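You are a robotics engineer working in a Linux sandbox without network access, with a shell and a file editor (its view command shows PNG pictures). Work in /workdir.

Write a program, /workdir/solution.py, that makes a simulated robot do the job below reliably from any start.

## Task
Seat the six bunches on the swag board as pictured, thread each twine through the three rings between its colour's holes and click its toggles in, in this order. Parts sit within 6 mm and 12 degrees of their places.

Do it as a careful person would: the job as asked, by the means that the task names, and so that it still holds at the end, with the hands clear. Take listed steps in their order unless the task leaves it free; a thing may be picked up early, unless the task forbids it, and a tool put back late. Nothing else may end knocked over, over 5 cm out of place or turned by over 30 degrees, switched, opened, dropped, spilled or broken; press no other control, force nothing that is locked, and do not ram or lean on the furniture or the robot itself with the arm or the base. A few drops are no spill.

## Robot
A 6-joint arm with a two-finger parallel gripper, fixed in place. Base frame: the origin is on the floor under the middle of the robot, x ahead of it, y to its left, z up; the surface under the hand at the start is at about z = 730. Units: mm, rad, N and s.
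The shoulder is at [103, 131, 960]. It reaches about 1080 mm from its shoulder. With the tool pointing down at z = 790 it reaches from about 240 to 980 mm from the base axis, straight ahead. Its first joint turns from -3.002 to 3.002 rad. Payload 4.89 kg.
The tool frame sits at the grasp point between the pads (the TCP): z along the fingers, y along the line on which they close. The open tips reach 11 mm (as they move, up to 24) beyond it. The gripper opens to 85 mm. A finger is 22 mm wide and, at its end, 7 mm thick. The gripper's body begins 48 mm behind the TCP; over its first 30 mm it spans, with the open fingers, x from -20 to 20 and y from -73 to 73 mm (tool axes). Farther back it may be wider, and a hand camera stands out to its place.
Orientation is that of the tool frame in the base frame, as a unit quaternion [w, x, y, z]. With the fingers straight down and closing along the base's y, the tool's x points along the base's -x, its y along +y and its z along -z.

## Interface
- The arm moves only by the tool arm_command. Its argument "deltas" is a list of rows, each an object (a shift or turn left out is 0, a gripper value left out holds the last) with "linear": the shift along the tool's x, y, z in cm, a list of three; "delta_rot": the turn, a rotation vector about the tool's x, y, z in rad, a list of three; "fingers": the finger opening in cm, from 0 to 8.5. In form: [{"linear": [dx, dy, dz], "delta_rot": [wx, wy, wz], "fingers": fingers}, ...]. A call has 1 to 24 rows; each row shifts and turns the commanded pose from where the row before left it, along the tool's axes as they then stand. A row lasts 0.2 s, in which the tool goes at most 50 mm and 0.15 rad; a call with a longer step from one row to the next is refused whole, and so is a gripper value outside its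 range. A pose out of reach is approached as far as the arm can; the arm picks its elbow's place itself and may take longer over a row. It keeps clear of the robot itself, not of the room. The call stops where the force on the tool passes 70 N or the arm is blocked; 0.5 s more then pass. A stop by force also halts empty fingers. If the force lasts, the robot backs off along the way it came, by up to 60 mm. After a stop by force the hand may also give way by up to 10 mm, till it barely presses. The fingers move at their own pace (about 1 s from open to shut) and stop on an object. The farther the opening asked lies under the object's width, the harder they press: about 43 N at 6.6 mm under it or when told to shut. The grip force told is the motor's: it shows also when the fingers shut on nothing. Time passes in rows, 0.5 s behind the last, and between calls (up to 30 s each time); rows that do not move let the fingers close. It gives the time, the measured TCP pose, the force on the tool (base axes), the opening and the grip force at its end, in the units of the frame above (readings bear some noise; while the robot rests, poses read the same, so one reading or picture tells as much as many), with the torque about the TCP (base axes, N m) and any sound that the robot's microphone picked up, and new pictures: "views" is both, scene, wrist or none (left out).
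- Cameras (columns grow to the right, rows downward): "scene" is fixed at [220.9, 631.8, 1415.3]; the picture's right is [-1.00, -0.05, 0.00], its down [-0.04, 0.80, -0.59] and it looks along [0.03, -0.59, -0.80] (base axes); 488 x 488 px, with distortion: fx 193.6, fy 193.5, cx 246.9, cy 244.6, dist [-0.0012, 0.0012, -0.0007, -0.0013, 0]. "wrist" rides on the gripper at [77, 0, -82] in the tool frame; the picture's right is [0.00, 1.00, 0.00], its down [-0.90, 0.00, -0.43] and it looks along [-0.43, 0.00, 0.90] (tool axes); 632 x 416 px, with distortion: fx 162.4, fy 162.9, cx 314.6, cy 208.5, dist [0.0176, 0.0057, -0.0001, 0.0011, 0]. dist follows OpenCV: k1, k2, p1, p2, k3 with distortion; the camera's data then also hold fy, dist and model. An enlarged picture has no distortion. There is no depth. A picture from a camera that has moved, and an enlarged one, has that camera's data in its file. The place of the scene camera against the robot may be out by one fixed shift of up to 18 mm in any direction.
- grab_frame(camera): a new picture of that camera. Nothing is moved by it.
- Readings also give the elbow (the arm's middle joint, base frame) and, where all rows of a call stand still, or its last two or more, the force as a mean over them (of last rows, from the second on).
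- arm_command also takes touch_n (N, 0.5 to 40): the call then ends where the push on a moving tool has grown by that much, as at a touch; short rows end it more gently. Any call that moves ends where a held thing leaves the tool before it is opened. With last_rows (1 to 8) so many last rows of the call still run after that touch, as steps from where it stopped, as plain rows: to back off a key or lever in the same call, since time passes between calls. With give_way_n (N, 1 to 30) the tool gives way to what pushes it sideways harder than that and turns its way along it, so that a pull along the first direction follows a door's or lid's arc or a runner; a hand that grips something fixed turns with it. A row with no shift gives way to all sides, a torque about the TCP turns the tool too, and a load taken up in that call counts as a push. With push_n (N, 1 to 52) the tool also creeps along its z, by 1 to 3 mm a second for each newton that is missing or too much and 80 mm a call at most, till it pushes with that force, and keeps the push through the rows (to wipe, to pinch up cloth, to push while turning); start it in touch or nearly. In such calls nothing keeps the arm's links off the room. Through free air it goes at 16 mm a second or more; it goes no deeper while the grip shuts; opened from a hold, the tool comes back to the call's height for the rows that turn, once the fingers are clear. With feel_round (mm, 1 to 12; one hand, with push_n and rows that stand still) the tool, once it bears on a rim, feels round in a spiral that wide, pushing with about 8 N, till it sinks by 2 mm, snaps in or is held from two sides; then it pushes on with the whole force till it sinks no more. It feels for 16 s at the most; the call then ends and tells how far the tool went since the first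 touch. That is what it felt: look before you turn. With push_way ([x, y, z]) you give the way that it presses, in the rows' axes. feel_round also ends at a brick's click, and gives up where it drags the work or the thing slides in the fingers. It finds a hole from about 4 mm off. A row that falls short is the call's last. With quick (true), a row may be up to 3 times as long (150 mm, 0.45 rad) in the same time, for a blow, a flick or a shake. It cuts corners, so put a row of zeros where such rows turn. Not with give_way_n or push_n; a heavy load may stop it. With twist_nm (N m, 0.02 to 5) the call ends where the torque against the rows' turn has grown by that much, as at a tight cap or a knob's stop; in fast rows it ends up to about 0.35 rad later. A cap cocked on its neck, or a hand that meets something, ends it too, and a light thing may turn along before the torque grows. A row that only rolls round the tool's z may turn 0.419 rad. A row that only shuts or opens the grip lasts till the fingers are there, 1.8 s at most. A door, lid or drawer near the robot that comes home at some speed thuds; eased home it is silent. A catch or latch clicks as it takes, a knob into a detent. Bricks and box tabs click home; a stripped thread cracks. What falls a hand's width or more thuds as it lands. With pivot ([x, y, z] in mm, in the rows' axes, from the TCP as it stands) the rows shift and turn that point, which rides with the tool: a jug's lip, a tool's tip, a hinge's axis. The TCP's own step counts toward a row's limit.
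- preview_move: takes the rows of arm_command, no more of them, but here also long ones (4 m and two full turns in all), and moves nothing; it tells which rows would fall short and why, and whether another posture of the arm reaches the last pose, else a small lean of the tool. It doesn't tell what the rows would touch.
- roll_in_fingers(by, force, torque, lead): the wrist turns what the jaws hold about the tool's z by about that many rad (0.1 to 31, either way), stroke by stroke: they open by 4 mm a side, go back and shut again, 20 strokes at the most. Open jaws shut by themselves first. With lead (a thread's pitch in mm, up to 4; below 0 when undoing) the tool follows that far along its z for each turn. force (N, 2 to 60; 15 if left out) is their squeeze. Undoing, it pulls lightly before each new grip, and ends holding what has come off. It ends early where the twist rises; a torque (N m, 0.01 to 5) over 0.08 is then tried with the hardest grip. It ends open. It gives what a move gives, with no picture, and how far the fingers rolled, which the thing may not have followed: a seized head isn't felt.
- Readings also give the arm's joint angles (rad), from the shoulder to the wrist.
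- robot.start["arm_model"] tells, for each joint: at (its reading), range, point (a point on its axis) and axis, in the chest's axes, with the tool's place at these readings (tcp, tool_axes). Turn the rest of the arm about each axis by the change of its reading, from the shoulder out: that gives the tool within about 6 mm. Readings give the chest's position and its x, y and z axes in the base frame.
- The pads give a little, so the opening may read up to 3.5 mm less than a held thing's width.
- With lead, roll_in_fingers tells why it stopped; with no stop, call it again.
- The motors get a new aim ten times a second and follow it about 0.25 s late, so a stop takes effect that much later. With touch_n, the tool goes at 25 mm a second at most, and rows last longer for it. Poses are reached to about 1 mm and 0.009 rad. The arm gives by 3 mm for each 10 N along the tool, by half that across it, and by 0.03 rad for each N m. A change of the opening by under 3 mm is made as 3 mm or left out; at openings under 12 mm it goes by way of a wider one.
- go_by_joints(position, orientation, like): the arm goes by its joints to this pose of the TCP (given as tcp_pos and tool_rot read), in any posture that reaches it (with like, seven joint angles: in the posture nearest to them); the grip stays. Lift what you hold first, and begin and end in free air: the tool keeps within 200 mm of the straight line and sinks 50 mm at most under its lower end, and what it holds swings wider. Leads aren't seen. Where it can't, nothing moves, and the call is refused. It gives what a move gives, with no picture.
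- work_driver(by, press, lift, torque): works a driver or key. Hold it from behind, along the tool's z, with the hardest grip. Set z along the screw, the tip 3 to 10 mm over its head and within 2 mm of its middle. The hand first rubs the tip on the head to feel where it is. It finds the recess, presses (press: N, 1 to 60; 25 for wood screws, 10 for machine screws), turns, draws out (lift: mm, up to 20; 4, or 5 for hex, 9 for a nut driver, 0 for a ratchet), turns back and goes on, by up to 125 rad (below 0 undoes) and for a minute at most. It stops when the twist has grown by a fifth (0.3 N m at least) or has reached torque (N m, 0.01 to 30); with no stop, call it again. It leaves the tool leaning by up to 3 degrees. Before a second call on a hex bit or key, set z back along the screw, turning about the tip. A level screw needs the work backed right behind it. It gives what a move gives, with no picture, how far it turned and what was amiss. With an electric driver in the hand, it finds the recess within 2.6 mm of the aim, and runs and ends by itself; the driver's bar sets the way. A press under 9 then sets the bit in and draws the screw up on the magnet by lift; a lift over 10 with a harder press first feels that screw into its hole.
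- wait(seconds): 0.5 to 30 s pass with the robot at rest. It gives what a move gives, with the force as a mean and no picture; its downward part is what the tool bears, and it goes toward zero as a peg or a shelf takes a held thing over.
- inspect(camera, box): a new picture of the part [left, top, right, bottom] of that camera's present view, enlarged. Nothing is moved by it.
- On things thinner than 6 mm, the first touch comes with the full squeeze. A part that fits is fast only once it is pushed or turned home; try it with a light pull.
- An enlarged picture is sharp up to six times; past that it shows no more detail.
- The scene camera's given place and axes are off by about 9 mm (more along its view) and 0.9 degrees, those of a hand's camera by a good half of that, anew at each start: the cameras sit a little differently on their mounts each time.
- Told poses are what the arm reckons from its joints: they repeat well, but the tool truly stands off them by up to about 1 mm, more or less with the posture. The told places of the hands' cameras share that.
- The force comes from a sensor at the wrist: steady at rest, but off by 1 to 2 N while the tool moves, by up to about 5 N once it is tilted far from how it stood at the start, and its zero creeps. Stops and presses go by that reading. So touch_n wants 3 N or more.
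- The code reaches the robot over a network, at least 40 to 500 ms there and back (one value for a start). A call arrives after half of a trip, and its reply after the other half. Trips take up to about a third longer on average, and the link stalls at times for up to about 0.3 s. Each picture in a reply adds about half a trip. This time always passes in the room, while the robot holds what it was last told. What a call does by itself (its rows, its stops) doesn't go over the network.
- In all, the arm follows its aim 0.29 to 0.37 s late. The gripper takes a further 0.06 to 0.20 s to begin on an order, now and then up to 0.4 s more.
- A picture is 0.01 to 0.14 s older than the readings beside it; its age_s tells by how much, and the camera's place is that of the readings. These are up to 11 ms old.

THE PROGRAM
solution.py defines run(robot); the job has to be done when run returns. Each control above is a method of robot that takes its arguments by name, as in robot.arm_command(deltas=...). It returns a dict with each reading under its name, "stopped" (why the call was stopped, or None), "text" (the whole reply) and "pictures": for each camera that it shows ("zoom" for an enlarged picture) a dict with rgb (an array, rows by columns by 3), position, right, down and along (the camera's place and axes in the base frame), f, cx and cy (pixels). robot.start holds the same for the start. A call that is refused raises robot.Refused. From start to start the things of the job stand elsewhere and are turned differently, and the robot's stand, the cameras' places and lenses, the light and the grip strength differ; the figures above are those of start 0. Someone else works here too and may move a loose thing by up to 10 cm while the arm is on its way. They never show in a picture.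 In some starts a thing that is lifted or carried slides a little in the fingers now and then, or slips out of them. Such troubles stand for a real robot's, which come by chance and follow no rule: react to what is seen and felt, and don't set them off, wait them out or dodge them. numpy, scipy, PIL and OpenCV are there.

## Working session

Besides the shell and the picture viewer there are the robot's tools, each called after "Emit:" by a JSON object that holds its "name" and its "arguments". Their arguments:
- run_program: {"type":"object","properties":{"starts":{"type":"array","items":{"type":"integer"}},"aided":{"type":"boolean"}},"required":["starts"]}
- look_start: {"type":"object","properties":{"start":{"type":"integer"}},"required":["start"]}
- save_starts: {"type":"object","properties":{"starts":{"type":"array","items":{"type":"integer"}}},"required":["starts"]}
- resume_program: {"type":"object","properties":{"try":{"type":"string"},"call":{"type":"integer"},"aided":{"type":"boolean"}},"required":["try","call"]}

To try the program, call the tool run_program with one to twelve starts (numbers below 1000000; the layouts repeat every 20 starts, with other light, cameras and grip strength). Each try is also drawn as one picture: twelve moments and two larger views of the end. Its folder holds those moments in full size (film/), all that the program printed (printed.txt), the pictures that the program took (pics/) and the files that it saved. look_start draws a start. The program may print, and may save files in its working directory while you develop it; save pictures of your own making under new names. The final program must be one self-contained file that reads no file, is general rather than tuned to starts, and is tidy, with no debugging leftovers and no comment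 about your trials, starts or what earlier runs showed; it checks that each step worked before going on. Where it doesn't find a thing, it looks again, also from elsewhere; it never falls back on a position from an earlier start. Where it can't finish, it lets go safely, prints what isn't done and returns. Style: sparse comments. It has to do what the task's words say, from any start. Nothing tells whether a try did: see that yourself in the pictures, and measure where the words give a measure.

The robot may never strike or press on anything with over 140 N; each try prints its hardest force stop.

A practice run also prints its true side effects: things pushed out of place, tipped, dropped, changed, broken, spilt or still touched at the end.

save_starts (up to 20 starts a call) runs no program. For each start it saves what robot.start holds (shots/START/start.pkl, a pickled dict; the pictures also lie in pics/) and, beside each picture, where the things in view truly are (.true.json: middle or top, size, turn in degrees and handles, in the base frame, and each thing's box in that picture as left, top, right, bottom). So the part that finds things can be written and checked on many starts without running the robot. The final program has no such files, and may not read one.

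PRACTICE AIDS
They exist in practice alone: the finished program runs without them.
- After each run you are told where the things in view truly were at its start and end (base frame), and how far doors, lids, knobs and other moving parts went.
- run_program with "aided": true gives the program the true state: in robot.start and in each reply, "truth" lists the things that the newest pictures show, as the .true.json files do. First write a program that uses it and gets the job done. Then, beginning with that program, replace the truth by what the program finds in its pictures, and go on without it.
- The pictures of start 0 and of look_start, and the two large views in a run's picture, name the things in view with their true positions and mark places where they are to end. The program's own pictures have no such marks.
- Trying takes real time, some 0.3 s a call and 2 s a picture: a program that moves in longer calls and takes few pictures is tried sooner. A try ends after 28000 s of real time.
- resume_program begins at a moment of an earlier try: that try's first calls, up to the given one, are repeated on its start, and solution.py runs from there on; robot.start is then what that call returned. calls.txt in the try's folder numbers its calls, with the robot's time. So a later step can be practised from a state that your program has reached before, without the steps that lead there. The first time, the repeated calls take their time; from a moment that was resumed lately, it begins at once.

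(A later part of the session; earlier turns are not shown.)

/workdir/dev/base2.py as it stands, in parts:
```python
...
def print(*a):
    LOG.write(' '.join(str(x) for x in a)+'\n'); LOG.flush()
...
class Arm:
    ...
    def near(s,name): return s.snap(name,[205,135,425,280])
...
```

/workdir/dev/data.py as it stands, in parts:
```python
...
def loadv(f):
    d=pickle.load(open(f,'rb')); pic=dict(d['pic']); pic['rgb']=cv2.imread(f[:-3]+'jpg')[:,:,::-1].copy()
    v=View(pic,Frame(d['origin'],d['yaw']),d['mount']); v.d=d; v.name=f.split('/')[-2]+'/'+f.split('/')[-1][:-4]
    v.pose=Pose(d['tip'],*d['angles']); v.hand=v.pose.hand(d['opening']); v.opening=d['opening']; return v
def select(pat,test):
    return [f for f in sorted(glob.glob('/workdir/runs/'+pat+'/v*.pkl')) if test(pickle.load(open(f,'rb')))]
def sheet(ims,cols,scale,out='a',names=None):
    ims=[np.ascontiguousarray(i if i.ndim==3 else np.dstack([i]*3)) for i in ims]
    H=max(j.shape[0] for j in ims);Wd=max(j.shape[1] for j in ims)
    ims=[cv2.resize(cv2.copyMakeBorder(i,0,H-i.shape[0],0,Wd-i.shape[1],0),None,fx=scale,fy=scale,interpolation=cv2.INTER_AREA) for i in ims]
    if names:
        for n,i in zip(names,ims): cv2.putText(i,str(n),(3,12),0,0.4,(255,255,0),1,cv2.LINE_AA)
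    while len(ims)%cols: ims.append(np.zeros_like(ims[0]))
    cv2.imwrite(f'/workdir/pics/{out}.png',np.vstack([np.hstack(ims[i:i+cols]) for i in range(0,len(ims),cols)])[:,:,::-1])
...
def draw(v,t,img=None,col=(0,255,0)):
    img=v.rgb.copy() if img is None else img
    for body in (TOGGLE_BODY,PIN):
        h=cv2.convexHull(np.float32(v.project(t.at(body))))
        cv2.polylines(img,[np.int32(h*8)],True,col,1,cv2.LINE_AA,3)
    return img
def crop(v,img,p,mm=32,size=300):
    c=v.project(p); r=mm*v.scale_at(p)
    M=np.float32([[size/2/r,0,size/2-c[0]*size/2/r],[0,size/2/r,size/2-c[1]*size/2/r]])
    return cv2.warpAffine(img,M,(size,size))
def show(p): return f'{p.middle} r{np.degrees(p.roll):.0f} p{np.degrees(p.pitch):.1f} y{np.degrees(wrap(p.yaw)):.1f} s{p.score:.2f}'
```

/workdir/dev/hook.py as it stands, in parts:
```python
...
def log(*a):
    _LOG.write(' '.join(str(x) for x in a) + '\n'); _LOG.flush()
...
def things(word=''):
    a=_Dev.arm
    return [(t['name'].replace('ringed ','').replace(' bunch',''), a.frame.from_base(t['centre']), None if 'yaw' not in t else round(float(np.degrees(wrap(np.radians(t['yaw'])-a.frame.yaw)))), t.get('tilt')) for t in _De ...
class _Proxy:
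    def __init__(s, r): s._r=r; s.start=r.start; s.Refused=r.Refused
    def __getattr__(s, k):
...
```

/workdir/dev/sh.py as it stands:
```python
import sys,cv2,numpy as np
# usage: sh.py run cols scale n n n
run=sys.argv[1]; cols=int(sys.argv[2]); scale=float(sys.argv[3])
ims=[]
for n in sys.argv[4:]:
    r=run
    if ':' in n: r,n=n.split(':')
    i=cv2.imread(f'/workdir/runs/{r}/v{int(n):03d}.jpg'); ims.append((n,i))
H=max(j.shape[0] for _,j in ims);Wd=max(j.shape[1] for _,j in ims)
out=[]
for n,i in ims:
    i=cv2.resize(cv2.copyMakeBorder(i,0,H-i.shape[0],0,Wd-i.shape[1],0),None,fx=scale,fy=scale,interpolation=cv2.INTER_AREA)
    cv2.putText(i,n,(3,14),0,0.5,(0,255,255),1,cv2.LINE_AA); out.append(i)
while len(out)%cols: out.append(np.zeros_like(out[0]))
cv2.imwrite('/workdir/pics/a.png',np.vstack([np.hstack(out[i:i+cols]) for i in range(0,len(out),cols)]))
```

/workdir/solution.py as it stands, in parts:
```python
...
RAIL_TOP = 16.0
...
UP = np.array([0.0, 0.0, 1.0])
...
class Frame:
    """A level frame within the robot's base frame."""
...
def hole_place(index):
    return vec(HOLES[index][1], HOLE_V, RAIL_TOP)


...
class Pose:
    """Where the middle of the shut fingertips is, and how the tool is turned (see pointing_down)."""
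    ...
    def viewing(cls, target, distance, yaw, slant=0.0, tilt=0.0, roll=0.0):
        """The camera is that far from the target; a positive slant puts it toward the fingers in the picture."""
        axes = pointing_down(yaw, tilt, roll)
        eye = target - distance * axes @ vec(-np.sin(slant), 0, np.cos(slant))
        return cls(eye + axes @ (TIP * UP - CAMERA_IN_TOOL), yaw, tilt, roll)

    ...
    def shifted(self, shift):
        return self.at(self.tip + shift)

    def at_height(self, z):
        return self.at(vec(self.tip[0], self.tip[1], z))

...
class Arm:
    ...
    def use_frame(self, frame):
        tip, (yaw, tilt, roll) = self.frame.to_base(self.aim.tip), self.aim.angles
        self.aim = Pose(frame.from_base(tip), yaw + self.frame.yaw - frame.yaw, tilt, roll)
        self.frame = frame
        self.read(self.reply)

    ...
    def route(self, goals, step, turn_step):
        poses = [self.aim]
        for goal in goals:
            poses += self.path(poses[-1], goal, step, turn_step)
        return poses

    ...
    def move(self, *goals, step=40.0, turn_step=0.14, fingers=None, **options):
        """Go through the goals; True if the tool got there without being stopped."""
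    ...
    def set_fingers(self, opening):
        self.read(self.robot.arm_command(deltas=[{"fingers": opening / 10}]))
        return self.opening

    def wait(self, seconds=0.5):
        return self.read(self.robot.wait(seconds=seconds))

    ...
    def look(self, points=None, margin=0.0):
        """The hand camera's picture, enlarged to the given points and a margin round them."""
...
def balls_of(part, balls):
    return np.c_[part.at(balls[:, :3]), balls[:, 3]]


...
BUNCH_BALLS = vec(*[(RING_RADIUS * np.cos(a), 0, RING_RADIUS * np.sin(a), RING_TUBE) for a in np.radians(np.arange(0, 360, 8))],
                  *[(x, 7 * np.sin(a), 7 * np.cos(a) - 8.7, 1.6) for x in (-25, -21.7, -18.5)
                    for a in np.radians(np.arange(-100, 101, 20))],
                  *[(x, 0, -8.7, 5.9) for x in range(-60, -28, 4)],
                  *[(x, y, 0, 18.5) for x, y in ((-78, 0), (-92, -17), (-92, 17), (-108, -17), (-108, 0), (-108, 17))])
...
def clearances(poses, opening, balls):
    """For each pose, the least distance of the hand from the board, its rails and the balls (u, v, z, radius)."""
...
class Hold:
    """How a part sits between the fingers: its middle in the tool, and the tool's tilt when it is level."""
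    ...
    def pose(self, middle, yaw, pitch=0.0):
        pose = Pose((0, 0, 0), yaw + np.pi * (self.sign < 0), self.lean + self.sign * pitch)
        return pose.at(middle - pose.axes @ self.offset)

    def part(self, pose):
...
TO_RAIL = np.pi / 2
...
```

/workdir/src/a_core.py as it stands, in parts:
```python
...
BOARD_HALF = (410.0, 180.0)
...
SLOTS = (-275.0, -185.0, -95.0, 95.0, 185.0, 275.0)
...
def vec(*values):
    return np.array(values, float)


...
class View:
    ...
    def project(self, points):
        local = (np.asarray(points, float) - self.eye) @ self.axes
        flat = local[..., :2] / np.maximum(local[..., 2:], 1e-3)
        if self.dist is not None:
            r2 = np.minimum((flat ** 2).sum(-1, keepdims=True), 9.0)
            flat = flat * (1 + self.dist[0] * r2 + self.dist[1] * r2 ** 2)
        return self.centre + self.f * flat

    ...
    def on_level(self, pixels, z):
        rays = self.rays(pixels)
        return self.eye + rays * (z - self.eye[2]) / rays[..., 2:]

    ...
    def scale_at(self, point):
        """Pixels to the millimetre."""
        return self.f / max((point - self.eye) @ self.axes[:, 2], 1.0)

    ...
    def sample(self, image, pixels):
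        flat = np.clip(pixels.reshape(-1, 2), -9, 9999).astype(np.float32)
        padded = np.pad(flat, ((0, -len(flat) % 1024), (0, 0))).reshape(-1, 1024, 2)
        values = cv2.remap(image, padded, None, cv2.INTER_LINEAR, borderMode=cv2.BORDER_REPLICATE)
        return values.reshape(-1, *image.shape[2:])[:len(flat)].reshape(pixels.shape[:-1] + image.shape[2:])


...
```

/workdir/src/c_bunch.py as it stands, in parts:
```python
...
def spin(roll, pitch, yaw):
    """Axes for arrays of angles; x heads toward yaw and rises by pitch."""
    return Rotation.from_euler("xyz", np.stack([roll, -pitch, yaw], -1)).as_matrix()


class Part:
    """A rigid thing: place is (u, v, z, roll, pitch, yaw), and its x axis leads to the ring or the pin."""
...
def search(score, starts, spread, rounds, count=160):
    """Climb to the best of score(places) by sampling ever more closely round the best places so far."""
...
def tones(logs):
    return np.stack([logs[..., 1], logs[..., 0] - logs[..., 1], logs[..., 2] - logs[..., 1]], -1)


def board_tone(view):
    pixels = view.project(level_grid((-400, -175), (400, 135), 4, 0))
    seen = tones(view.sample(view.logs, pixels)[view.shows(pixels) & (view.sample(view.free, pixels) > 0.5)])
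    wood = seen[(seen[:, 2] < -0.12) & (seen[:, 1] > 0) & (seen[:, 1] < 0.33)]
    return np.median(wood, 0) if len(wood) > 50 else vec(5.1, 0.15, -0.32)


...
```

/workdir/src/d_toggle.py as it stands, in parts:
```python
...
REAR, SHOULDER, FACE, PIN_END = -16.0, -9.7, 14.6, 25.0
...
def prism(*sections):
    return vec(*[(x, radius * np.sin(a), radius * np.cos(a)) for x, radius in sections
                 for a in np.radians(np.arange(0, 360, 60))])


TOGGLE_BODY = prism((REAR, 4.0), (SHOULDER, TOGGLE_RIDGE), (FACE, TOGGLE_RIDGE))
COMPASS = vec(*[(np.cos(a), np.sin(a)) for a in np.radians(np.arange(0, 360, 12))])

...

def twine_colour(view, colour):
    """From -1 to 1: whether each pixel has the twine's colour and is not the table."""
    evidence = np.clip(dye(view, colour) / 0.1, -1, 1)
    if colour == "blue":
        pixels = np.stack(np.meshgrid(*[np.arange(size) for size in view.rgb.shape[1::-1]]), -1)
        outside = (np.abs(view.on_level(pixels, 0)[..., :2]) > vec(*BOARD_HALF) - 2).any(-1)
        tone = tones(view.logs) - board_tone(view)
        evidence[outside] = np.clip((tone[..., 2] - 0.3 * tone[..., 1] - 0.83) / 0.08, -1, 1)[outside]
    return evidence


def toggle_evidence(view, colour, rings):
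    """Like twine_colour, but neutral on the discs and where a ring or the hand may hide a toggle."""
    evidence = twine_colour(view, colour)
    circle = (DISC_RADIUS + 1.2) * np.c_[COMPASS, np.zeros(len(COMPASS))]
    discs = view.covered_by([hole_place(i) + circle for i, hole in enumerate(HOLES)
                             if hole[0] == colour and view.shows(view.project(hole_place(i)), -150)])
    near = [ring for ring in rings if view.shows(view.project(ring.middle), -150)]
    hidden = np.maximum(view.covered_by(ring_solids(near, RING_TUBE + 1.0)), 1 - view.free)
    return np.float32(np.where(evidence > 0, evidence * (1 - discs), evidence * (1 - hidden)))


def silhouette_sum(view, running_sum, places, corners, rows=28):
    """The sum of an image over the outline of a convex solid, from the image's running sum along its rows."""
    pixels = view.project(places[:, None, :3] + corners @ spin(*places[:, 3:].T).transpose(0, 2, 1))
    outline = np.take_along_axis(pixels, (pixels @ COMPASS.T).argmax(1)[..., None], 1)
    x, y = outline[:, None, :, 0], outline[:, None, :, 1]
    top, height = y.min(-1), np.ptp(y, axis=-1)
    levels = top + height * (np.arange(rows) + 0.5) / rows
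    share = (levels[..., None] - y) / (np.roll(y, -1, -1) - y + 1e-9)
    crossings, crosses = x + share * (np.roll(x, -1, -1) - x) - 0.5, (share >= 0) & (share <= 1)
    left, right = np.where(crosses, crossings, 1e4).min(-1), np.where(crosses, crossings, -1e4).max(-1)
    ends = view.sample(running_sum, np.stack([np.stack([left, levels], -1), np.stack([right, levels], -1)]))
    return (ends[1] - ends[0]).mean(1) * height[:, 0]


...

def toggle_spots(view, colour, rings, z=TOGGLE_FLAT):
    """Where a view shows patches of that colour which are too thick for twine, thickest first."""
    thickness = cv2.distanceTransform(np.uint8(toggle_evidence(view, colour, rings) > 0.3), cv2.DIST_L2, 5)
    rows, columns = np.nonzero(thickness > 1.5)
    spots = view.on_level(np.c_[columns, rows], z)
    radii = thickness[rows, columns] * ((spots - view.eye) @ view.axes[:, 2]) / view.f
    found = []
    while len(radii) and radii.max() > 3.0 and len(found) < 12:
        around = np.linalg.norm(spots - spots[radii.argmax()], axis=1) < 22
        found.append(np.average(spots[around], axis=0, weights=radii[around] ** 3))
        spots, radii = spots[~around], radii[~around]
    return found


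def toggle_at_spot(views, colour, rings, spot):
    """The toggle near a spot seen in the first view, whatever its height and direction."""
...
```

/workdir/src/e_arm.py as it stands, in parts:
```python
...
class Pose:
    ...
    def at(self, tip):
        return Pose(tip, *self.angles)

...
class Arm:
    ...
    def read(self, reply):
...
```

View /workdir/pics/a.png

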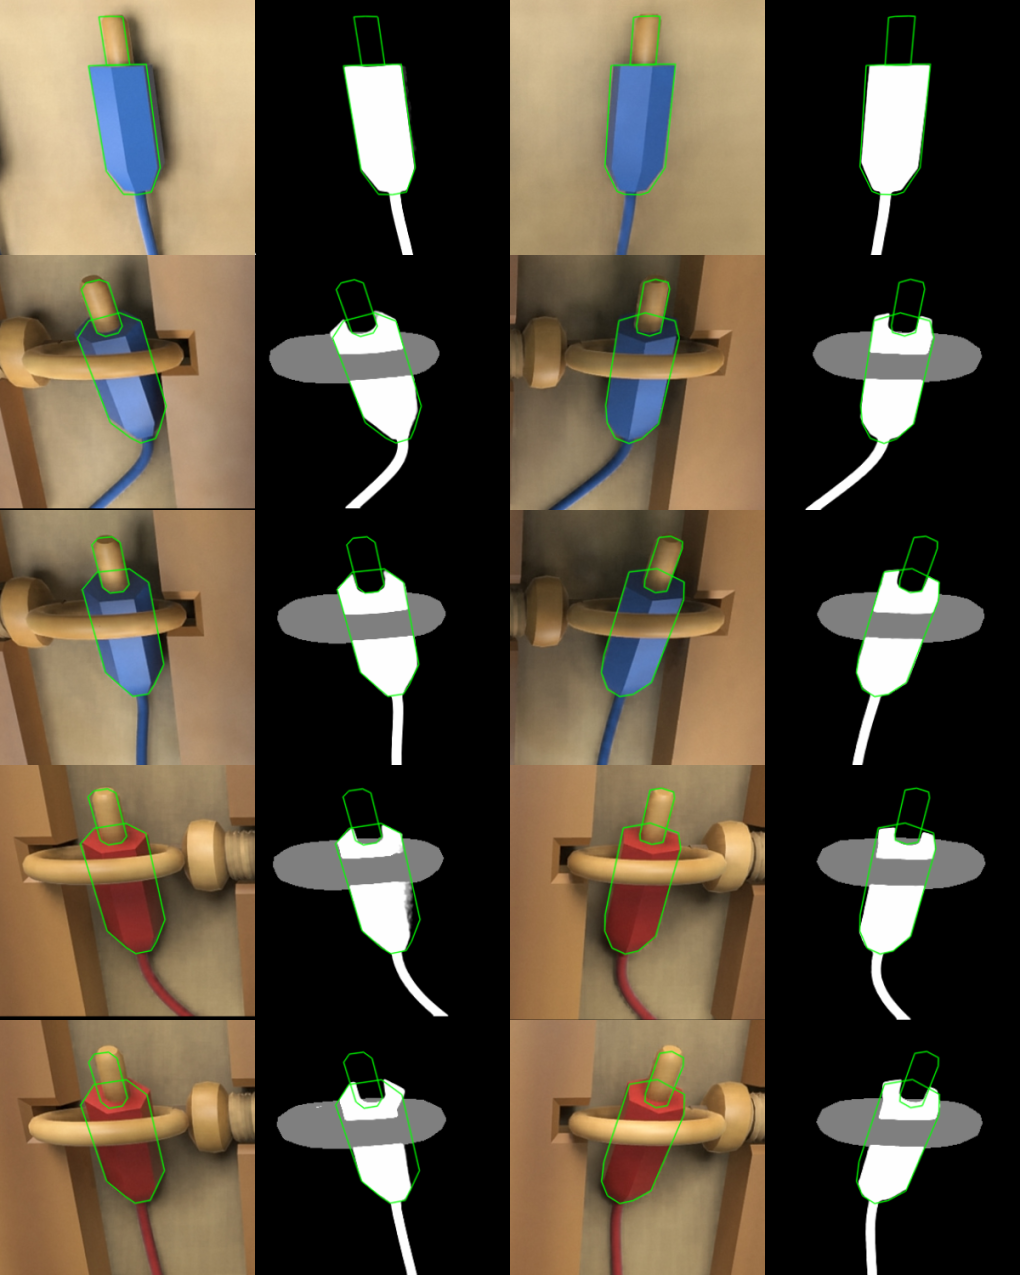

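```bash
cd /workdir && cat > dev/t_col.py <<'EOF'
exec(open('/workdir/dev/data.py').read())
fs=select('011_start3',lambda d:d['who'].endswith('see'))
ims=[]
for i in (8,10):
    v=loadv(fs[2*i]); c=v.on_level(vec(316,208),10)
    t=tones(v.logs)-board_tone(v); print(board_tone(v))
    ims.append(crop(v,v.rgb,c,45))
    for f in (t[...,1],t[...,2],t[...,1]+0.9*t[...,2],t[...,1]+0.4*t[...,2]):
        ims.append(crop(v,cv2.applyColorMap(np.uint8(np.clip((f+0.5)*127,0,255)),cv2.COLORMAP_TURBO)[:,:,::-1].copy(),c,45))
# scatter
for i in (8,10,3,2):
    v=loadv(fs[2*i]); t=tones(v.logs)-board_tone(v)
    im=np.full((300,300,3),60,np.uint8)
    x=np.clip(np.int32((t[...,1]+1.2)*100),0,299); y=np.clip(np.int32(299-(t[...,2]+1)*100),0,299)
    im[y,x]=v.rgb
    for k in np.arange(-1,2,0.5):
        im[:,int((k+1.2)*100)%300:][:,:1]//=2; im[int(299-(k+1)*100)%300]//=2
    ims.append(im)
sheet(ims,5,0.8)
EOF
python3 dev/t_col.py
```

```text
[ 4.9  0.1 -0.3]
[ 4.9  0.1 -0.3]
```

View /workdir/pics/a.png

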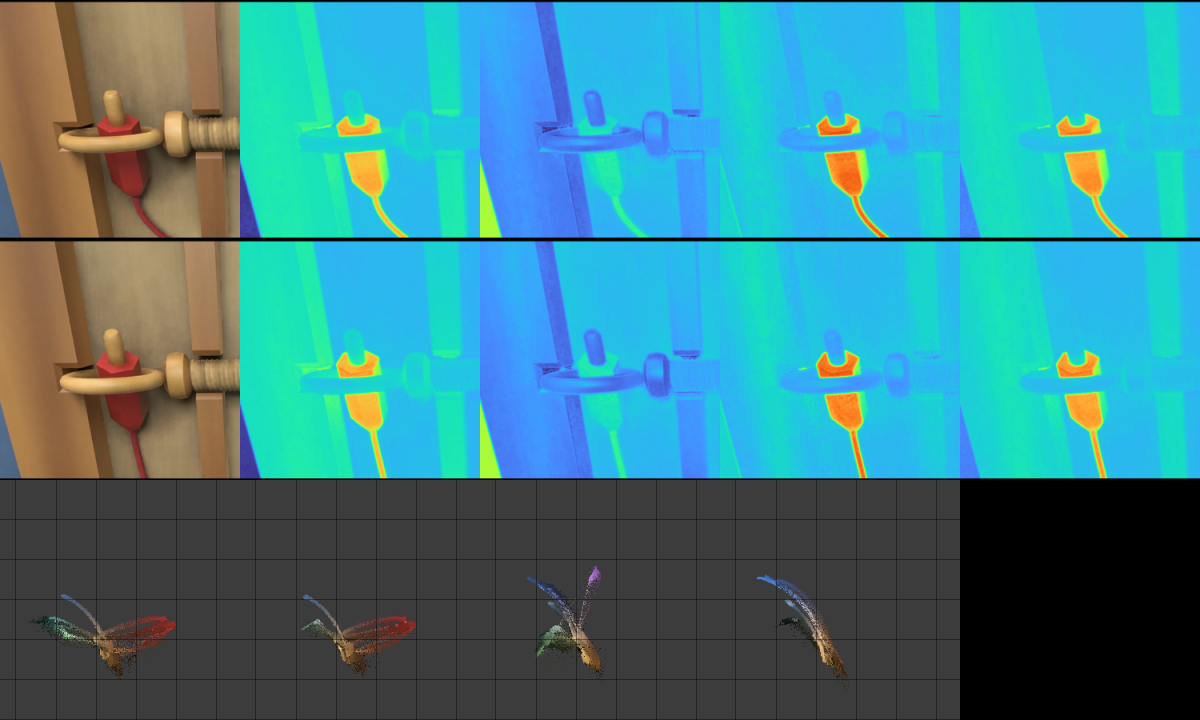

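```bash
cd /workdir && python3 - <<'EOF'
p='src/d_toggle.py'; s=open(p).read()
a=s.index('def twine_colour'); b=s.index('def toggle_evidence')
s=s[:a]+'''def twine_colour(view, colour):
    """From -1 to 1: whether each pixel has the twine's colour and is not the table."""
    _, redness, blueness = np.moveaxis(tones(view.logs) - board_tone(view), -1, 0)
    if colour == "red":
        lead = np.minimum(redness + 0.9 * blueness - 0.36, 0.6 * redness - blueness + 0.1)
    else:
        pixels = np.stack(np.meshgrid(*[np.arange(size) for size in view.rgb.shape[1::-1]]), -1)
        outside = (np.abs(view.on_level(pixels, 0)[..., :2]) > vec(*BOARD_HALF) - 2).any(-1)
        lead = np.minimum(blueness - 0.5 * redness - np.where(outside, 0.92, 0.48), 0.05 - redness)
    return np.clip(lead / 0.1, -1, 1)


'''+s[b:]
a=s.index('def silhouette_sum'); b=s.index('def toggle_spots')
s=s[:a]+'''def outline_of(view, places, corners):
    """The outline of a convex solid at each of the places, as columns and rows."""
    pixels = view.project(places[:, None, :3] + corners @ spin(*places[:, 3:].T).transpose(0, 2, 1))
    outline = np.take_along_axis(pixels, (pixels @ COMPASS.T).argmax(1)[..., None], 1)
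    return outline[:, None, :, 0], outline[:, None, :, 1]


def spans(x, y, rows):
    """From which column to which each of the rows runs within an outline."""
    share = (rows[..., None] - y) / (np.roll(y, -1, -1) - y + 1e-9)
    crossings, crosses = x + share * (np.roll(x, -1, -1) - x), (share >= 0) & (share <= 1)
    return np.where(crosses, crossings, 1e4).min(-1), np.where(crosses, crossings, -1e4).max(-1)


def silhouette_sum(view, running_sum, places, corners):
    """The sum of an image over a solid less what the pin hides, from the image's running sum along its rows."""
    x, y = outline_of(view, places, corners)
    top, height = y.min(-1), np.ptp(y, axis=-1)
    rows = top + height * (np.arange(40) + 0.5) / 40
    left, right = spans(x, y, rows)
    pin_left, pin_right = spans(*outline_of(view, places, TOGGLE_PIN), rows)
    facing = ((view.eye - places[:, :3]) * spin(*places[:, 3:].T)[..., 0]).sum(1, keepdims=True) > FACE
    pin_left = np.clip(pin_left, left, right)
    pin_right = np.where(facing & (corners is TOGGLE_BODY), np.clip(pin_right, pin_left, right), pin_left)
    ends = np.stack([left, pin_left, pin_right, right]) - 0.5
    sums = view.sample(running_sum, np.stack([ends, np.broadcast_to(rows, ends.shape)], -1))
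    return (sums[1] - sums[0] + sums[3] - sums[2]).mean(1) * height[:, 0]


class ToggleMatch:
    """A score for places of a toggle: the area of its colour that it covers less that of other colours."""

    def __init__(self, views, colour, rings, near):
        self.views, self.near = views, near
        self.evidence = [toggle_evidence(view, colour, rings) for view in views]
        for image in self.evidence:
            image[[0, -1]] = 0
        self.sums = [np.cumsum(image, 1) for image in self.evidence]
        self.coloured = [np.cumsum(np.maximum(image, 0), 1) for image in self.evidence]
        self.plain = [np.cumsum(np.minimum(image, 0), 1) for image in self.evidence]

    def area(self, images, places, corners=TOGGLE_BODY):
        return np.array([silhouette_sum(view, image, places, corners) / view.scale_at(self.near) ** 2
                         for view, image in zip(self.views, images)])

    def __call__(self, places):
        lowest = places[:, 2] + np.minimum(SHOULDER * np.sin(places[:, 4]), FACE * np.sin(places[:, 4]))
        sunk = np.maximum(6.0 * np.cos(places[:, 4]) - lowest, 0)
        return self.area(self.sums, places).mean(0) - 30 * sunk

    def quality(self, place):
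        """Near 1 if every view shows the toggle's colour all over the toggle."""
        places = np.array([place])
        coloured, plain = self.area(self.coloured, places), self.area(self.plain, places)
        return float(((coloured + plain) / np.maximum(coloured - plain, 150)).min())

    def sense(self, place):
        """Above 0 if the twine leaves the toggle at its rear, below 0 if at its pin."""
        places = np.array([place])
        twine, pin = prism((REAR - 1, 2.5), (REAR - 7, 3.5)), prism((FACE + 3, 2.5), (FACE + 9, 3.5))
        return float((self.area(self.coloured, places, twine) - self.area(self.coloured, places, pin)).mean())


def fit_toggle(match, start, reach=4.0):
    spread = vec(1, 1, 1, 0.04, 0.06, 0.06)
    place, _ = search(match, start, reach * spread, 8, 80)
    rolled = [search(match, (*place[:3], roll, *place[4:]), spread, 6, 60) for roll in (-0.35, 0, 0.35)]
    place, _ = search(match, max(rolled, key=lambda fit: fit[1])[0], 0.7 * spread * vec(1, 1, 1, 4, 1, 1), 9, 80)
    return Part(place, match.quality(place))


'''+s[b:]
s=s.replace('''COMPASS =''','''TOGGLE_PIN = prism((FACE, 3.2), (PIN_END, 3.2))
COMPASS =''')
open(p,'w').write(s)
EOF
cat > dev/t_tog.py <<'EOF'
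exec(open('/workdir/dev/data.py').read())
rings=[Part((u,129,17.8,0,0,np.pi/2)) for u in SLOTS]
fs=select('011_start3',lambda d:d['who'].endswith('see'))
ims=[]
for i in range(12):
    vs=[loadv(f) for f in fs[2*i:2*i+2]]
    c=vs[0].on_level(vec(316,208),10); colour='blue' if c[0]>0 else 'red'
    t0=time.time()
    sp=min(toggle_spots(vs[0],colour,rings,10),key=lambda p:np.linalg.norm(p-c))
    t=toggle_at_spot(vs,colour,rings,sp)
    T=min([x for x in vs[0].d['truth'] if 'toggle' in x[0]],key=lambda x:np.linalg.norm(x[1]-t.middle))
    print(vs[0].name,show(t),'err',t.at((4.5,0,0))-T[1],'true pitch',T[3]-90,T[2],'%.1fs'%(time.time()-t0))
    if i in (1,5,8,10):
      for v in vs:
        ims.append(crop(v,draw(v,t),t.middle)); e=toggle_evidence(v,colour,rings); ims.append(crop(v,draw(v,t,np.dstack([np.uint8(e*127+127)]*3)),t.middle))
sheet(ims,4,0.85)
EOF
python3 dev/t_tog.py
```

```text
011_start3/v007 [ 343.4 -134.4    7.2] r16 p0.6 y-89.9 s0.90 err [-0.  -0.9  1.2] true pitch 0 0 0.8s
011_start3/v011 [282.1 131.6  10. ] r-9 p24.6 y-176.2 s0.93 err [ 0.6 -0.7 -0.1] true pitch 24 -65 0.8s
011_start3/v015 [230.4 158.2  23. ] r-1 p-0.3 y-170.3 s0.95 err [ 0.6 -0.6  1. ] true pitch 0 -80 0.7s
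011_start3/v019 [191.5 130.5  10.5] r-12 p26.9 y176.0 s0.96 err [ 0.1 -1.2 -0.4] true pitch 25 28 0.6s
011_start3/v023 [140.2 156.6  22.4] r-0 p0.1 y-177.6 s0.97 err [ 0.4 -0.5  0.4] true pitch 0 92 0.8s
011_start3/v027 [101.3 129.   11. ] r-0 p28.7 y-167.5 s0.86 err [ 0.1 -0.8  0.1] true pitch 28 63 0.8s
011_start3/v031 [ 50.3 155.3  22.8] r0 p0.8 y-178.4 s0.98 err [-0.6 -0.7  0.9] true pitch 0 91 0.7s
011_start3/v034 [-342.9 -134.6    7. ] r0 p0.9 y-90.4 s0.97 err [-0.5 -0.8  1.1] true pitch 0 0 0.5s
011_start3/v038 [-283.7  127.4   10.4] r-11 p19.7 y-2.0 s0.93 err [-0.8 -0.5 -0.1] true pitch 20 84 0.5s
011_start3/v042 [-229.9  155.1   22.8] r2 p0.6 y-1.4 s0.98 err [-0.8 -0.8  0.9] true pitch 0 88 0.5s
011_start3/v046 [-191.8  127.5   11. ] r-2 p27.5 y-5.8 s0.88 err [-0.2 -0.7  0.1] true pitch 28 82 0.5s
011_start3/v050 [-190.3  124.2   13.1] r-32 p-17.5 y-152.3 s0.50 err [-6.5 -5.5 -1.2] true pitch 26 85 0.5s
```

```bash
cd /workdir && grep -n -A3 'TOG \[  50' runs/011_start3/log.txt | cut -c1-150; grep -B2 'TOG \[  50' runs/011_start3/log.txt | cut -c1-100; sed -n '196,203p' runs/011_start3/calls.txt; grep -c . runs/011_start3/calls.txt
cat > dev/e9.py <<'EOF'
def see(arm,rings,colour,near,yaw):
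    side=vec(-np.sin(yaw),np.cos(yaw),0)
    views=[]
    for s in (-48,48):
        arm.move(Pose.viewing(near+s*side,160+max(0,8-near[2]),yaw,0.12),fingers=26); views.append(arm.look(near,42))
    sp=min(toggle_spots(views[0],colour,rings,near[2]),key=lambda p:np.linalg.norm(p-near))
    t=toggle_at_spot(views,colour,rings,sp); log('TOG',show(t),'mid',t.at((4.5,0,0)),'pin',t.at((20,0,0)),tr(colour,near)); return t
def tr(colour,near):
    return min(things(colour+' toggle'),key=lambda t:np.linalg.norm(t[1]-near),default=None)
def can(arm,*goals):
    return 'short' not in arm.robot.preview_move(deltas=arm.rows(arm.route(goals,250,0.6)))['text']
def txt(arm): log('   TEXT',' | '.join(l for l in arm.reply['text'].split('\n') if not l.startswith(('t:','tcp','tool','elbow','chest','joint','force','opening','grasp')))[:300])
def run(robot):
    arm=Arm(_Proxy(robot)); arm.use_frame(Frame((494.87,-25.42,741.01),np.radians(89.9726))); arm.mount=vec(3.5923, -0.2763, -3.0529, 0.0038, 0.0035, 0.0101)
    rings=[Part((u,129,17.8,0,0,TO_RAIL)) for u in SLOTS]
    balls=np.vstack([balls_of(r,BUNCH_BALLS) for r in rings])
    PI=np.pi; colour='blue'; th=np.radians(52)
    arm.move(arm.aim.at_height(90))
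    t=see(arm,rings,colour,vec(385,-122,6.5),-PI/2)
    floor=RAIL_TOP if t.middle[2]>15 else 0
    t=Part((*t.middle[:2],floor+6.5,0,0,t.yaw))
    g=Pose((0,0,0),t.yaw,th); g=g.at(t.at((1,0,-5.0))+11*g.axes[:,0])
    log('CLEAR',clearances([g],21,balls),can(arm,g.shifted(45*UP),g))
    arm.move(g.shifted(45*UP),fingers=21); arm.move(g,step=5,touch_n=4); arm.set_fingers(0); log(arm.reply['joint angles'],arm.reply['elbow'])
    v=robot.inspect(camera='scene',box=[60,150,220,310]); cv2.imwrite('v900.jpg',v['pictures']['zoom']['rgb'][:,:,::-1])
    hold=Hold(arm.pose,t); log('hold',hold.offset,hold.lean)
    arm.move(arm.aim.shifted(30*UP),step=10); arm.look(hold.part(arm.pose).middle,32); log('LIFT',hold.part(arm.pose).at((4.5,0,0)),tr(colour,arm.pose.tip))
    hole=hole_place(3)
    top=hole+(PIN_END+5)*UP
    for yaw in np.radians((90,60,30,0)):
        way=[hold.pose(vec(360,-60,70),t.yaw,-th),hold.pose(vec(350,100,70),yaw,-th),hold.pose(top+25*UP,yaw,-PI/2),hold.pose(top,yaw,-PI/2)]
        ok=can(arm,*way,hold.pose(top-18*UP,yaw,-PI/2)); log('CAN',yaw,ok,clearances([hold.pose(top-18*UP,yaw,-PI/2)],21,balls))
        if ok: break
    arm.move(*way,step=25); arm.look(hole+15*UP,35); log('ABOVE',hold.part(arm.pose).at((4.5,0,0)),tr(colour,arm.pose.tip))
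    v=robot.inspect(camera='scene',box=[140,120,300,280]); cv2.imwrite('v901.jpg',v['pictures']['zoom']['rgb'][:,:,::-1])
    base=arm.aim
    for touch in (4,8,8,8):
        arm.move(base.shifted(-30*UP),step=1.5,touch_n=touch); txt(arm); arm.look(hole+15*UP,35); log('PUSH',hold.part(arm.pose).at((PIN_END,0,0))-hole,arm.force,tr(colour,arm.pose.tip))
    arm.set_fingers(22); arm.look(hole+15*UP,35); log('OPEN',tr(colour,arm.pose.tip))
    arm.move(arm.aim.shifted(-50*arm.aim.axes[:,2]),step=15); arm.look(hole+15*UP,45); log('AWAY',tr(colour,arm.pose.tip))
EOF
cat src/[a-g]_*.py dev/hook.py dev/e9.py > solution.py
```

```text
196 264.3 s arm_command
197 264.4 s inspect
198 266.0 s arm_command
199 266.1 s inspect
200 269.8 s arm_command
201 269.9 s inspect
202 275.5 s arm_command
203 275.6 s inspect
276
```

Emit:
{"name": "resume_program", "arguments": {"try": "011_start3", "call": 199, "aided": true}}

```text
start 3: the program crashed; ended at 266 s after 0 calls; force stops 0; side effects: none; picture: runs/012_start3/film.png
truly, at the start (base frame, mm): ringed willow bunch middle [590.0, -78.0, 759.0], turned 90.0 degrees; ringed bud bunch middle [590.0, 132.0, 759.0], turned 90.0 degrees; ringed berry bunch middle [590.0, -288.0, 759.0], turned 90.0 degrees; ringed fern bunch middle [590.0, 238.0, 759.0], turned 90.0 degrees; ringed heather bunch middle [590.0, -182.0, 759.0], turned 90.0 degrees; ringed eucalyptus bunch middle [590.0, 28.0, 759.0], turned 90.0 degrees; red twine middle [495.0, -390.0, 743.0]; red toggle middle [633.0, -412.0, 747.0], turned 90.0 degrees; red toggle middle [633.0, -368.0, 747.0], turned 90.0 degrees; blue twine middle [495.0, 340.0, 743.0]; blue toggle middle [633.0, 362.0, 747.0], turned 90.0 degrees; blue toggle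 middle [633.0, 318.0, 747.0], turned 90.0 degrees; swag board middle [495.0, -25.0, 743.0], turned 90.0 degrees
truly, at the end (base frame, mm): ringed willow bunch middle [418.0, -300.0, 759.0], turned 90.0 degrees; ringed bud bunch middle [419.0, -211.0, 759.0], turned 90.0 degrees; ringed berry bunch middle [418.0, -120.0, 759.0], turned 90.0 degrees; ringed fern bunch middle [418.0, 70.0, 759.0], turned 90.0 degrees; ringed heather bunch middle [419.0, 160.0, 759.0], turned 90.0 degrees; ringed eucalyptus bunch middle [418.0, 250.0, 759.0], turned 90.0 degrees; red twine middle [495.0, -390.0, 743.0]; red toggle middle [633.0, -412.0, 747.0], turned 90.0 degrees; red toggle middle [633.0, -368.0, 747.0], turned 90.0 degrees; blue twine middle [424.0, 238.0, 748.0]; blue toggle middle [618.0, 359.0, 747.0], turned 102.0 degrees; blue toggle middle [339.0, 21.0, 763.0], turned -179.0 degrees; swag board middle [495.0, -25.0, 743.0], turned 90.0 degrees
Traceback (most recent call last):
  File "solution.py", line 955, in run
    arm=Arm(_Proxy(robot)); arm.use_frame(Frame((494.87,-25.42,741.01),np.radians(89.9726))); arm.mount=vec(3.5923, -0.2763, -3.0529, 0.0038, 0.0035, 0.0101)
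  File "solution.py", line 927, in _init
    def _init(s,r): _Dev.arm=s; init(s,r)
                                ~~~~^^^^^
  File "solution.py", line 641, in __init__
    self.lens = robot.start["pictures"]["wrist"]
                ~~~~~~~~~~~~~~~~~~~~~~~^^^^^^^^^
KeyError: 'wrist'
```

```bash
cd /workdir && python3 - <<'EOF'
p='dev/hook.py'; s=open(p).read()
s=s.replace("s.start=r.start; s.Refused=r.Refused","""s.start=dict(r.start); s.Refused=r.Refused; s._fix()
    def _fix(s):
        if 'wrist' not in (s.start.get('pictures') or {}):
            s.start.update({k:v for k,v in s._r.wait(seconds=0.5).items() if k!='arm_model'}); s.start['pictures']=s._r.grab_frame(camera='wrist')['pictures']""")
open(p,'w').write(s)
EOF
cat src/[a-g]_*.py dev/hook.py dev/e9.py > solution.py
cat > dev/lg <<'EOF'
#!/bin/bash
# lg run [pattern]
grep -E "${2:-^[^#]|STOP}" /workdir/runs/$1/log.txt | sed -e "s/array//g; s/'blue toggle', //; s/'red toggle', //; s/  */ /g; s/stopped in row/row/; s/the force on the tool changed by as much as was aske/touch/" | cut -c1-${3:-190}
EOF
chmod +x dev/lg
```

```text
(no output)
```

Emit:
{"name": "resume_program", "arguments": {"try": "011_start3", "call": 199, "aided": true}}

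```text
start 3: the program ran to its end; ended at 304 s after 31 calls; force stops 0; side effects: none; picture: runs/013_start3/film.png
truly, at the start (base frame, mm): ringed willow bunch middle [590.0, -78.0, 759.0], turned 90.0 degrees; ringed bud bunch middle [590.0, 132.0, 759.0], turned 90.0 degrees; ringed berry bunch middle [590.0, -288.0, 759.0], turned 90.0 degrees; ringed fern bunch middle [590.0, 238.0, 759.0], turned 90.0 degrees; ringed heather bunch middle [590.0, -182.0, 759.0], turned 90.0 degrees; ringed eucalyptus bunch middle [590.0, 28.0, 759.0], turned 90.0 degrees; red twine middle [495.0, -390.0, 743.0]; red toggle middle [633.0, -412.0, 747.0], turned 90.0 degrees; red toggle middle [633.0, -368.0, 747.0], turned 90.0 degrees; blue twine middle [495.0, 340.0, 743.0]; blue toggle middle [633.0, 362.0, 747.0], turned 90.0 degrees; blue toggle middle [633.0, 318.0, 747.0], turned 90.0 degrees; swag board middle [495.0, -25.0, 743.0], turned 90.0 degrees
truly, at the end (base frame, mm): ringed willow bunch middle [418.0, -300.0, 759.0], turned 90.0 degrees; ringed bud bunch middle [419.0, -211.0, 759.0], turned 90.0 degrees; ringed berry bunch middle [418.0, -120.0, 759.0], turned 90.0 degrees; ringed fern bunch middle [418.0, 70.0, 759.0], turned 90.0 degrees; ringed heather bunch middle [419.0, 160.0, 759.0], turned 90.0 degrees; ringed eucalyptus bunch middle [418.0, 250.0, 759.0], turned 90.0 degrees; red twine middle [495.0, -390.0, 743.0]; red toggle middle [633.0, -412.0, 747.0], turned 90.0 degrees; red toggle middle [633.0, -368.0, 747.0], turned 90.0 degrees; blue twine middle [375.0, 240.0, 752.0]; blue toggle middle [336.0, 320.0, 772.0], turned -89.0 degrees; blue toggle middle [339.0, 22.0, 763.0], turned 177.0 degrees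; bud posy middle [402.0, 658.0, 806.0], turned -90.0 degrees; swag board middle [495.0, -25.0, 743.0], turned 90.0 degrees; heather posy middle [402.0, 713.0, 806.0], turned -90.0 degrees
```

```bash
cd /workdir && dev/lg 013_start3 '' 260
```

```text
TOG [ 383.7 -119.3 7.6] r17 p0.8 y-77.8 s0.86 mid [ 384.6 -123.7 7.7] pin [ 387.9 -138.9 7.9] (([ 384.5, -122.9, 6. ]), 12, 90)
CLEAR [1.5] True
[0.438, 0.902, 0.0, 2.082, 3.882, 1.747, -2.997] [358.9, 148.1, 1223.2]
hold [-8.1 -0. -4.5] 0.9098089387348852
LIFT [ 384.5 -123.5 36.4] (([ 384.5, -122.9, 37. ]), 12, 90)
CAN 1.5707963267948966 True [-3.3]
ABOVE [344.4 158.1 42. ] (([344.3, 158. , 42. ]), -179, 1)
#16 move [344.7 161.7 7.7] [ 90. -38. 0.] err [ 0.3 0.1 23.8] F [-0.7 1. 0.3] o 14.7 STOP row 7: touch 294.3
 TEXT torque: [0.08, -0.11, 0.1] | row 7: touchd; the commanded pose now lies on the row's line, as far along as the tool got
PUSH [ 0. 0.2 -0.9] [-0.7 1. 0.3] (([345.3, 158. , 36. ]), -179, 2)
#18 move [344.7 161.7 7.7] [ 90. -38. 0.] err [ 0.5 0. 18.3] F [ 0.3 -0.1 0. ] o 14.7 STOP row 8: touch 296.5
 TEXT torque: [0.06, -0.11, 0.13] | row 8: touchd; the commanded pose now lies on the row's line, as far along as the tool got
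PUSH [ 0.2 0.1 -6.4] [ 0.3 -0.1 0. ] (([345.3, 158. , 30. ]), -179, 2)
#20 move [344.7 161.7 7.7] [ 90. -38. 0.] err [ 0.5 0. 18.3] F [-0.1 0.4 0.4] o 14.7 STOP row 4: touch 298.1
 TEXT torque: [0.12, -0.08, 0.15] | row 4: touchd; the commanded pose now lies on the row's line, as far along as the tool got
PUSH [ 0.2 0.1 -6.4] [-0.1 0.4 0.4] (([345.3, 158. , 30. ]), -179, 2)
#22 move [344.7 161.7 7.7] [ 90. -38. 0.] err [ 0.5 0. 18.3] F [0.2 0.3 0.4] o 14.7 STOP row 4: touch 299.6
 TEXT torque: [0.1, -0.09, 0.13] | row 4: touchd; the commanded pose now lies on the row's line, as far along as the tool got
PUSH [ 0.2 0.1 -6.4] [0.2 0.3 0.4] (([345.3, 158. , 30. ]), -179, 2)
OPEN (([345.3, 159. , 31. ]), -179, 1)
AWAY (([345.3, 159. , 31. ]), -179, 1)
```

```bash
cd /workdir && python3 dev/sh.py 013_start3 3 0.68 900 901 3 4 6 10
```

```text
(no output)
```

View /workdir/pics/a.png

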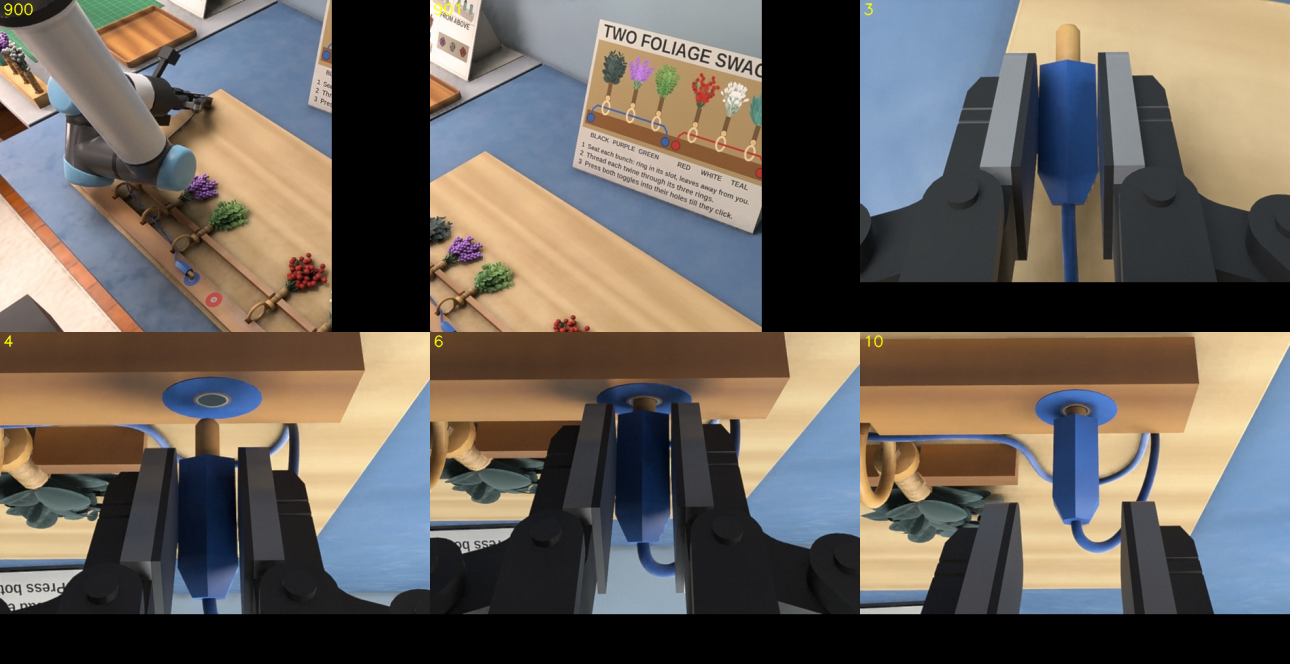

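```bash
cd /workdir && sed -i 's/t.at((1,0,-5.0))/t.at((-3,0,-5.0))/; s/for touch in (4,8,8,8)/for touch in (8,12,16,20,25,30,38)/; /camera=.scene/d' dev/e9.py && python3 - <<'EOF'
p='/workdir/dev/e9.py'; s=open(p).read()
s=s.replace("    arm.set_fingers(22)","    arm.move(arm.aim.shifted(6*UP),step=1,touch_n=5); txt(arm); log('PULL',hold.part(arm.pose).at((PIN_END,0,0))-hole,arm.force)\n    arm.set_fingers(22)")
open(p,'w').write(s)
EOF
cat src/[a-g]_*.py dev/hook.py dev/e9.py > solution.py
```

```text
(no output)
```

Emit:
{"name": "resume_program", "arguments": {"try": "011_start3", "call": 199, "aided": true}}

```text
start 3: the program ran to its end; ended at 315 s after 36 calls; force stops 0; side effects: none; picture: runs/014_start3/film.png
truly, at the start (base frame, mm): ringed willow bunch middle [590.0, -78.0, 759.0], turned 90.0 degrees; ringed bud bunch middle [590.0, 132.0, 759.0], turned 90.0 degrees; ringed berry bunch middle [590.0, -288.0, 759.0], turned 90.0 degrees; ringed fern bunch middle [590.0, 238.0, 759.0], turned 90.0 degrees; ringed heather bunch middle [590.0, -182.0, 759.0], turned 90.0 degrees; ringed eucalyptus bunch middle [590.0, 28.0, 759.0], turned 90.0 degrees; red twine middle [495.0, -390.0, 743.0]; red toggle middle [633.0, -412.0, 747.0], turned 90.0 degrees; red toggle middle [633.0, -368.0, 747.0], turned 90.0 degrees; blue twine middle [495.0, 340.0, 743.0]; blue toggle middle [633.0, 362.0, 747.0], turned 90.0 degrees; blue toggle middle [633.0, 318.0, 747.0], turned 90.0 degrees; swag board middle [495.0, -25.0, 743.0], turned 90.0 degrees
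truly, at the end (base frame, mm): ringed willow bunch middle [418.0, -300.0, 759.0], turned 90.0 degrees; ringed bud bunch middle [419.0, -211.0, 759.0], turned 90.0 degrees; ringed berry bunch middle [418.0, -120.0, 759.0], turned 90.0 degrees; ringed fern bunch middle [418.0, 70.0, 759.0], turned 90.0 degrees; ringed heather bunch middle [419.0, 160.0, 759.0], turned 90.0 degrees; ringed eucalyptus bunch middle [418.0, 250.0, 759.0], turned 90.0 degrees; red twine middle [495.0, -390.0, 743.0]; red toggle middle [634.0, -412.0, 747.0], turned 90.0 degrees; red toggle middle [634.0, -368.0, 747.0], turned 90.0 degrees; blue twine middle [375.0, 241.0, 751.0]; blue toggle middle [336.0, 320.0, 767.0], turned -89.0 degrees; blue toggle middle [339.0, 22.0, 763.0], turned 177.0 degrees; bud posy middle [402.0, 658.0, 806.0], turned -90.0 degrees; swag board middle [495.0, -25.0, 743.0], turned 90.0 degrees; heather posy middle [402.0, 713.0, 806.0], turned -90.0 degrees
```

```bash
cd /workdir && dev/lg 014_start3 '^[^#]' 260
```

```text
TOG [ 383.6 -119.3 7.7] r17 p0.8 y-77.7 s0.86 mid [ 384.6 -123.7 7.7] pin [ 387.8 -138.9 7.9] (([ 384.5, -122.9, 6. ]), 12, 90)
CLEAR [1.5] True
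[0.442, 0.901, 0.0, 2.091, 3.887, 1.752, -3.0] [358.0, 149.0, 1223.8]
hold [-5.4 0. -1.3] 0.909911995621369
LIFT [ 384.8 -123.5 36.6] (([ 384.5, -122.9, 37. ]), 12, 90)
CAN 1.5707963267948966 True [1.]
ABOVE [344.1 158.1 41.7] (([344.3, 158. , 42. ]), -179, 1)
 TEXT torque: [0.13, -0.13, 0.13] | row 11: touchd; the commanded pose now lies on the row's line, as far along as the tool got
PUSH [-0.1 -0.5 -6. ] [-0.6 0.6 -0.4] (([345.3, 158. , 31. ]), -180, 3)
 TEXT torque: [0.03, -0.15, 0.1] | row 6: touchd; the commanded pose now lies on the row's line, as far along as the tool got
PUSH [-0.1 -0.3 -7.1] [0.2 0.3 1.2] (([345.3, 158. , 30. ]), -180, 3)
 TEXT torque: [0.08, -0.13, 0.12] | row 6: touchd; the commanded pose now lies on the row's line, as far along as the tool got
PUSH [-0.3 -0.7 -7.2] [-0.1 0.4 0.3] (([345.3, 158. , 30. ]), -180, 4)
 SOUND ['heard: snap']
 TEXT torque: [0.18, -0.13, 0.16] | heard: snap | row 12: touchd; the commanded pose now lies on the row's line, as far along as the tool got
PUSH [ 0.2 0.1 -13.9] [-1.1 0.2 1.4] (([345.3, 159. , 26. ]), -180, 2)
 TEXT torque: [0.07, -0.11, 0.11] | row 8: touchd; the commanded pose now lies on the row's line, as far along as the tool got
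PUSH [ 0.2 0.3 -14. ] [-0.2 -1. 1.6] (([345.3, 159. , 26. ]), -180, 2)
 TEXT torque: [0.08, -0.03, 0.11] | row 8: touchd; the commanded pose now lies on the row's line, as far along as the tool got
PUSH [ 0.2 0.2 -14. ] [ 0.5 -0.8 2. ] (([345.3, 159. , 26. ]), -180, 1)
 TEXT torque: [-0.06, -0.25, 0.15]
PUSH [ 0.1 0.1 -14. ] [ 2.8 4.8 30.4] (([345.3, 159. , 26. ]), -180, 1)
 TEXT torque: [0.08, -0.24, 0.16]
PULL [ 0.1 0.1 -14. ] [ 1. 1.9 14.7]
OPEN (([345.3, 159. , 26. ]), -179, 1)
AWAY (([345.3, 159. , 26. ]), -179, 1)
```

```bash
cd /workdir && python3 dev/sh.py 014_start3 3 0.68 4 5 7 8 11 13; dev/lg 014_start3 'move' | tail -10 | cut -c1-130
```

```text
#14 move [345. 161.5 41.7] [ 90. -38. 0.] err [-0.9 0.1 0.2] F [-0.3 0.7 0.3] o 14.7 291.9
#16 move [344.5 161.5 11.8] [ 90. -38. -0.] err [ 0.4 -0.5 18.9] F [-0.6 0.6 -0.4] o 14.7 STOP row 11: the force on the tool chang
#18 move [344.5 161.5 11.8] [ 90. -38. -0.] err [ 0.4 -0.4 17.8] F [0.2 0.3 1.2] o 14.7 STOP row 6: touch 296.7
#20 move [344.5 161.5 11.8] [ 90. -38. -0.] err [ 0.2 -0.6 17.7] F [-0.1 0.4 0.3] o 14.7 STOP row 6: touch 298.7
#22 move [344.5 161.5 11.8] [ 90. -38. -0.] err [ 0.7 0. 11. ] F [-1.1 0.2 1.4] o 14.7 STOP row 12: the force on the tool changed 
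#24 move [344.5 161.5 11.8] [ 90. -38. -0.] err [ 0.6 0.1 10.9] F [-0.2 -1. 1.6] o 14.7 STOP row 8: touch 304.2
#26 move [344.5 161.5 11.8] [ 90. -38. -0.] err [ 0.6 0.2 10.9] F [ 0.5 -0.8 2. ] o 14.7 STOP row 8: touch 306.9
#28 move [344.5 161.5 11.8] [ 90. -38. -0.] err [ 0.6 0.2 10.9] F [ 2.8 4.8 30.4] o 14.7 STOP None 309.3
#30 move [345.1 161.7 28.7] [ 90. -38. -0.] err [-0. -0.1 -6. ] F [ 1. 1.9 14.7] o 14.7 STOP None 311.4
#33 move [344.8 192.3 62.2] [ 90. -38. -0.] err [-1.7 -0.2 -5.4] F [-0.3 0.1 -0.3] o 21.6 STOP None 315.2
```

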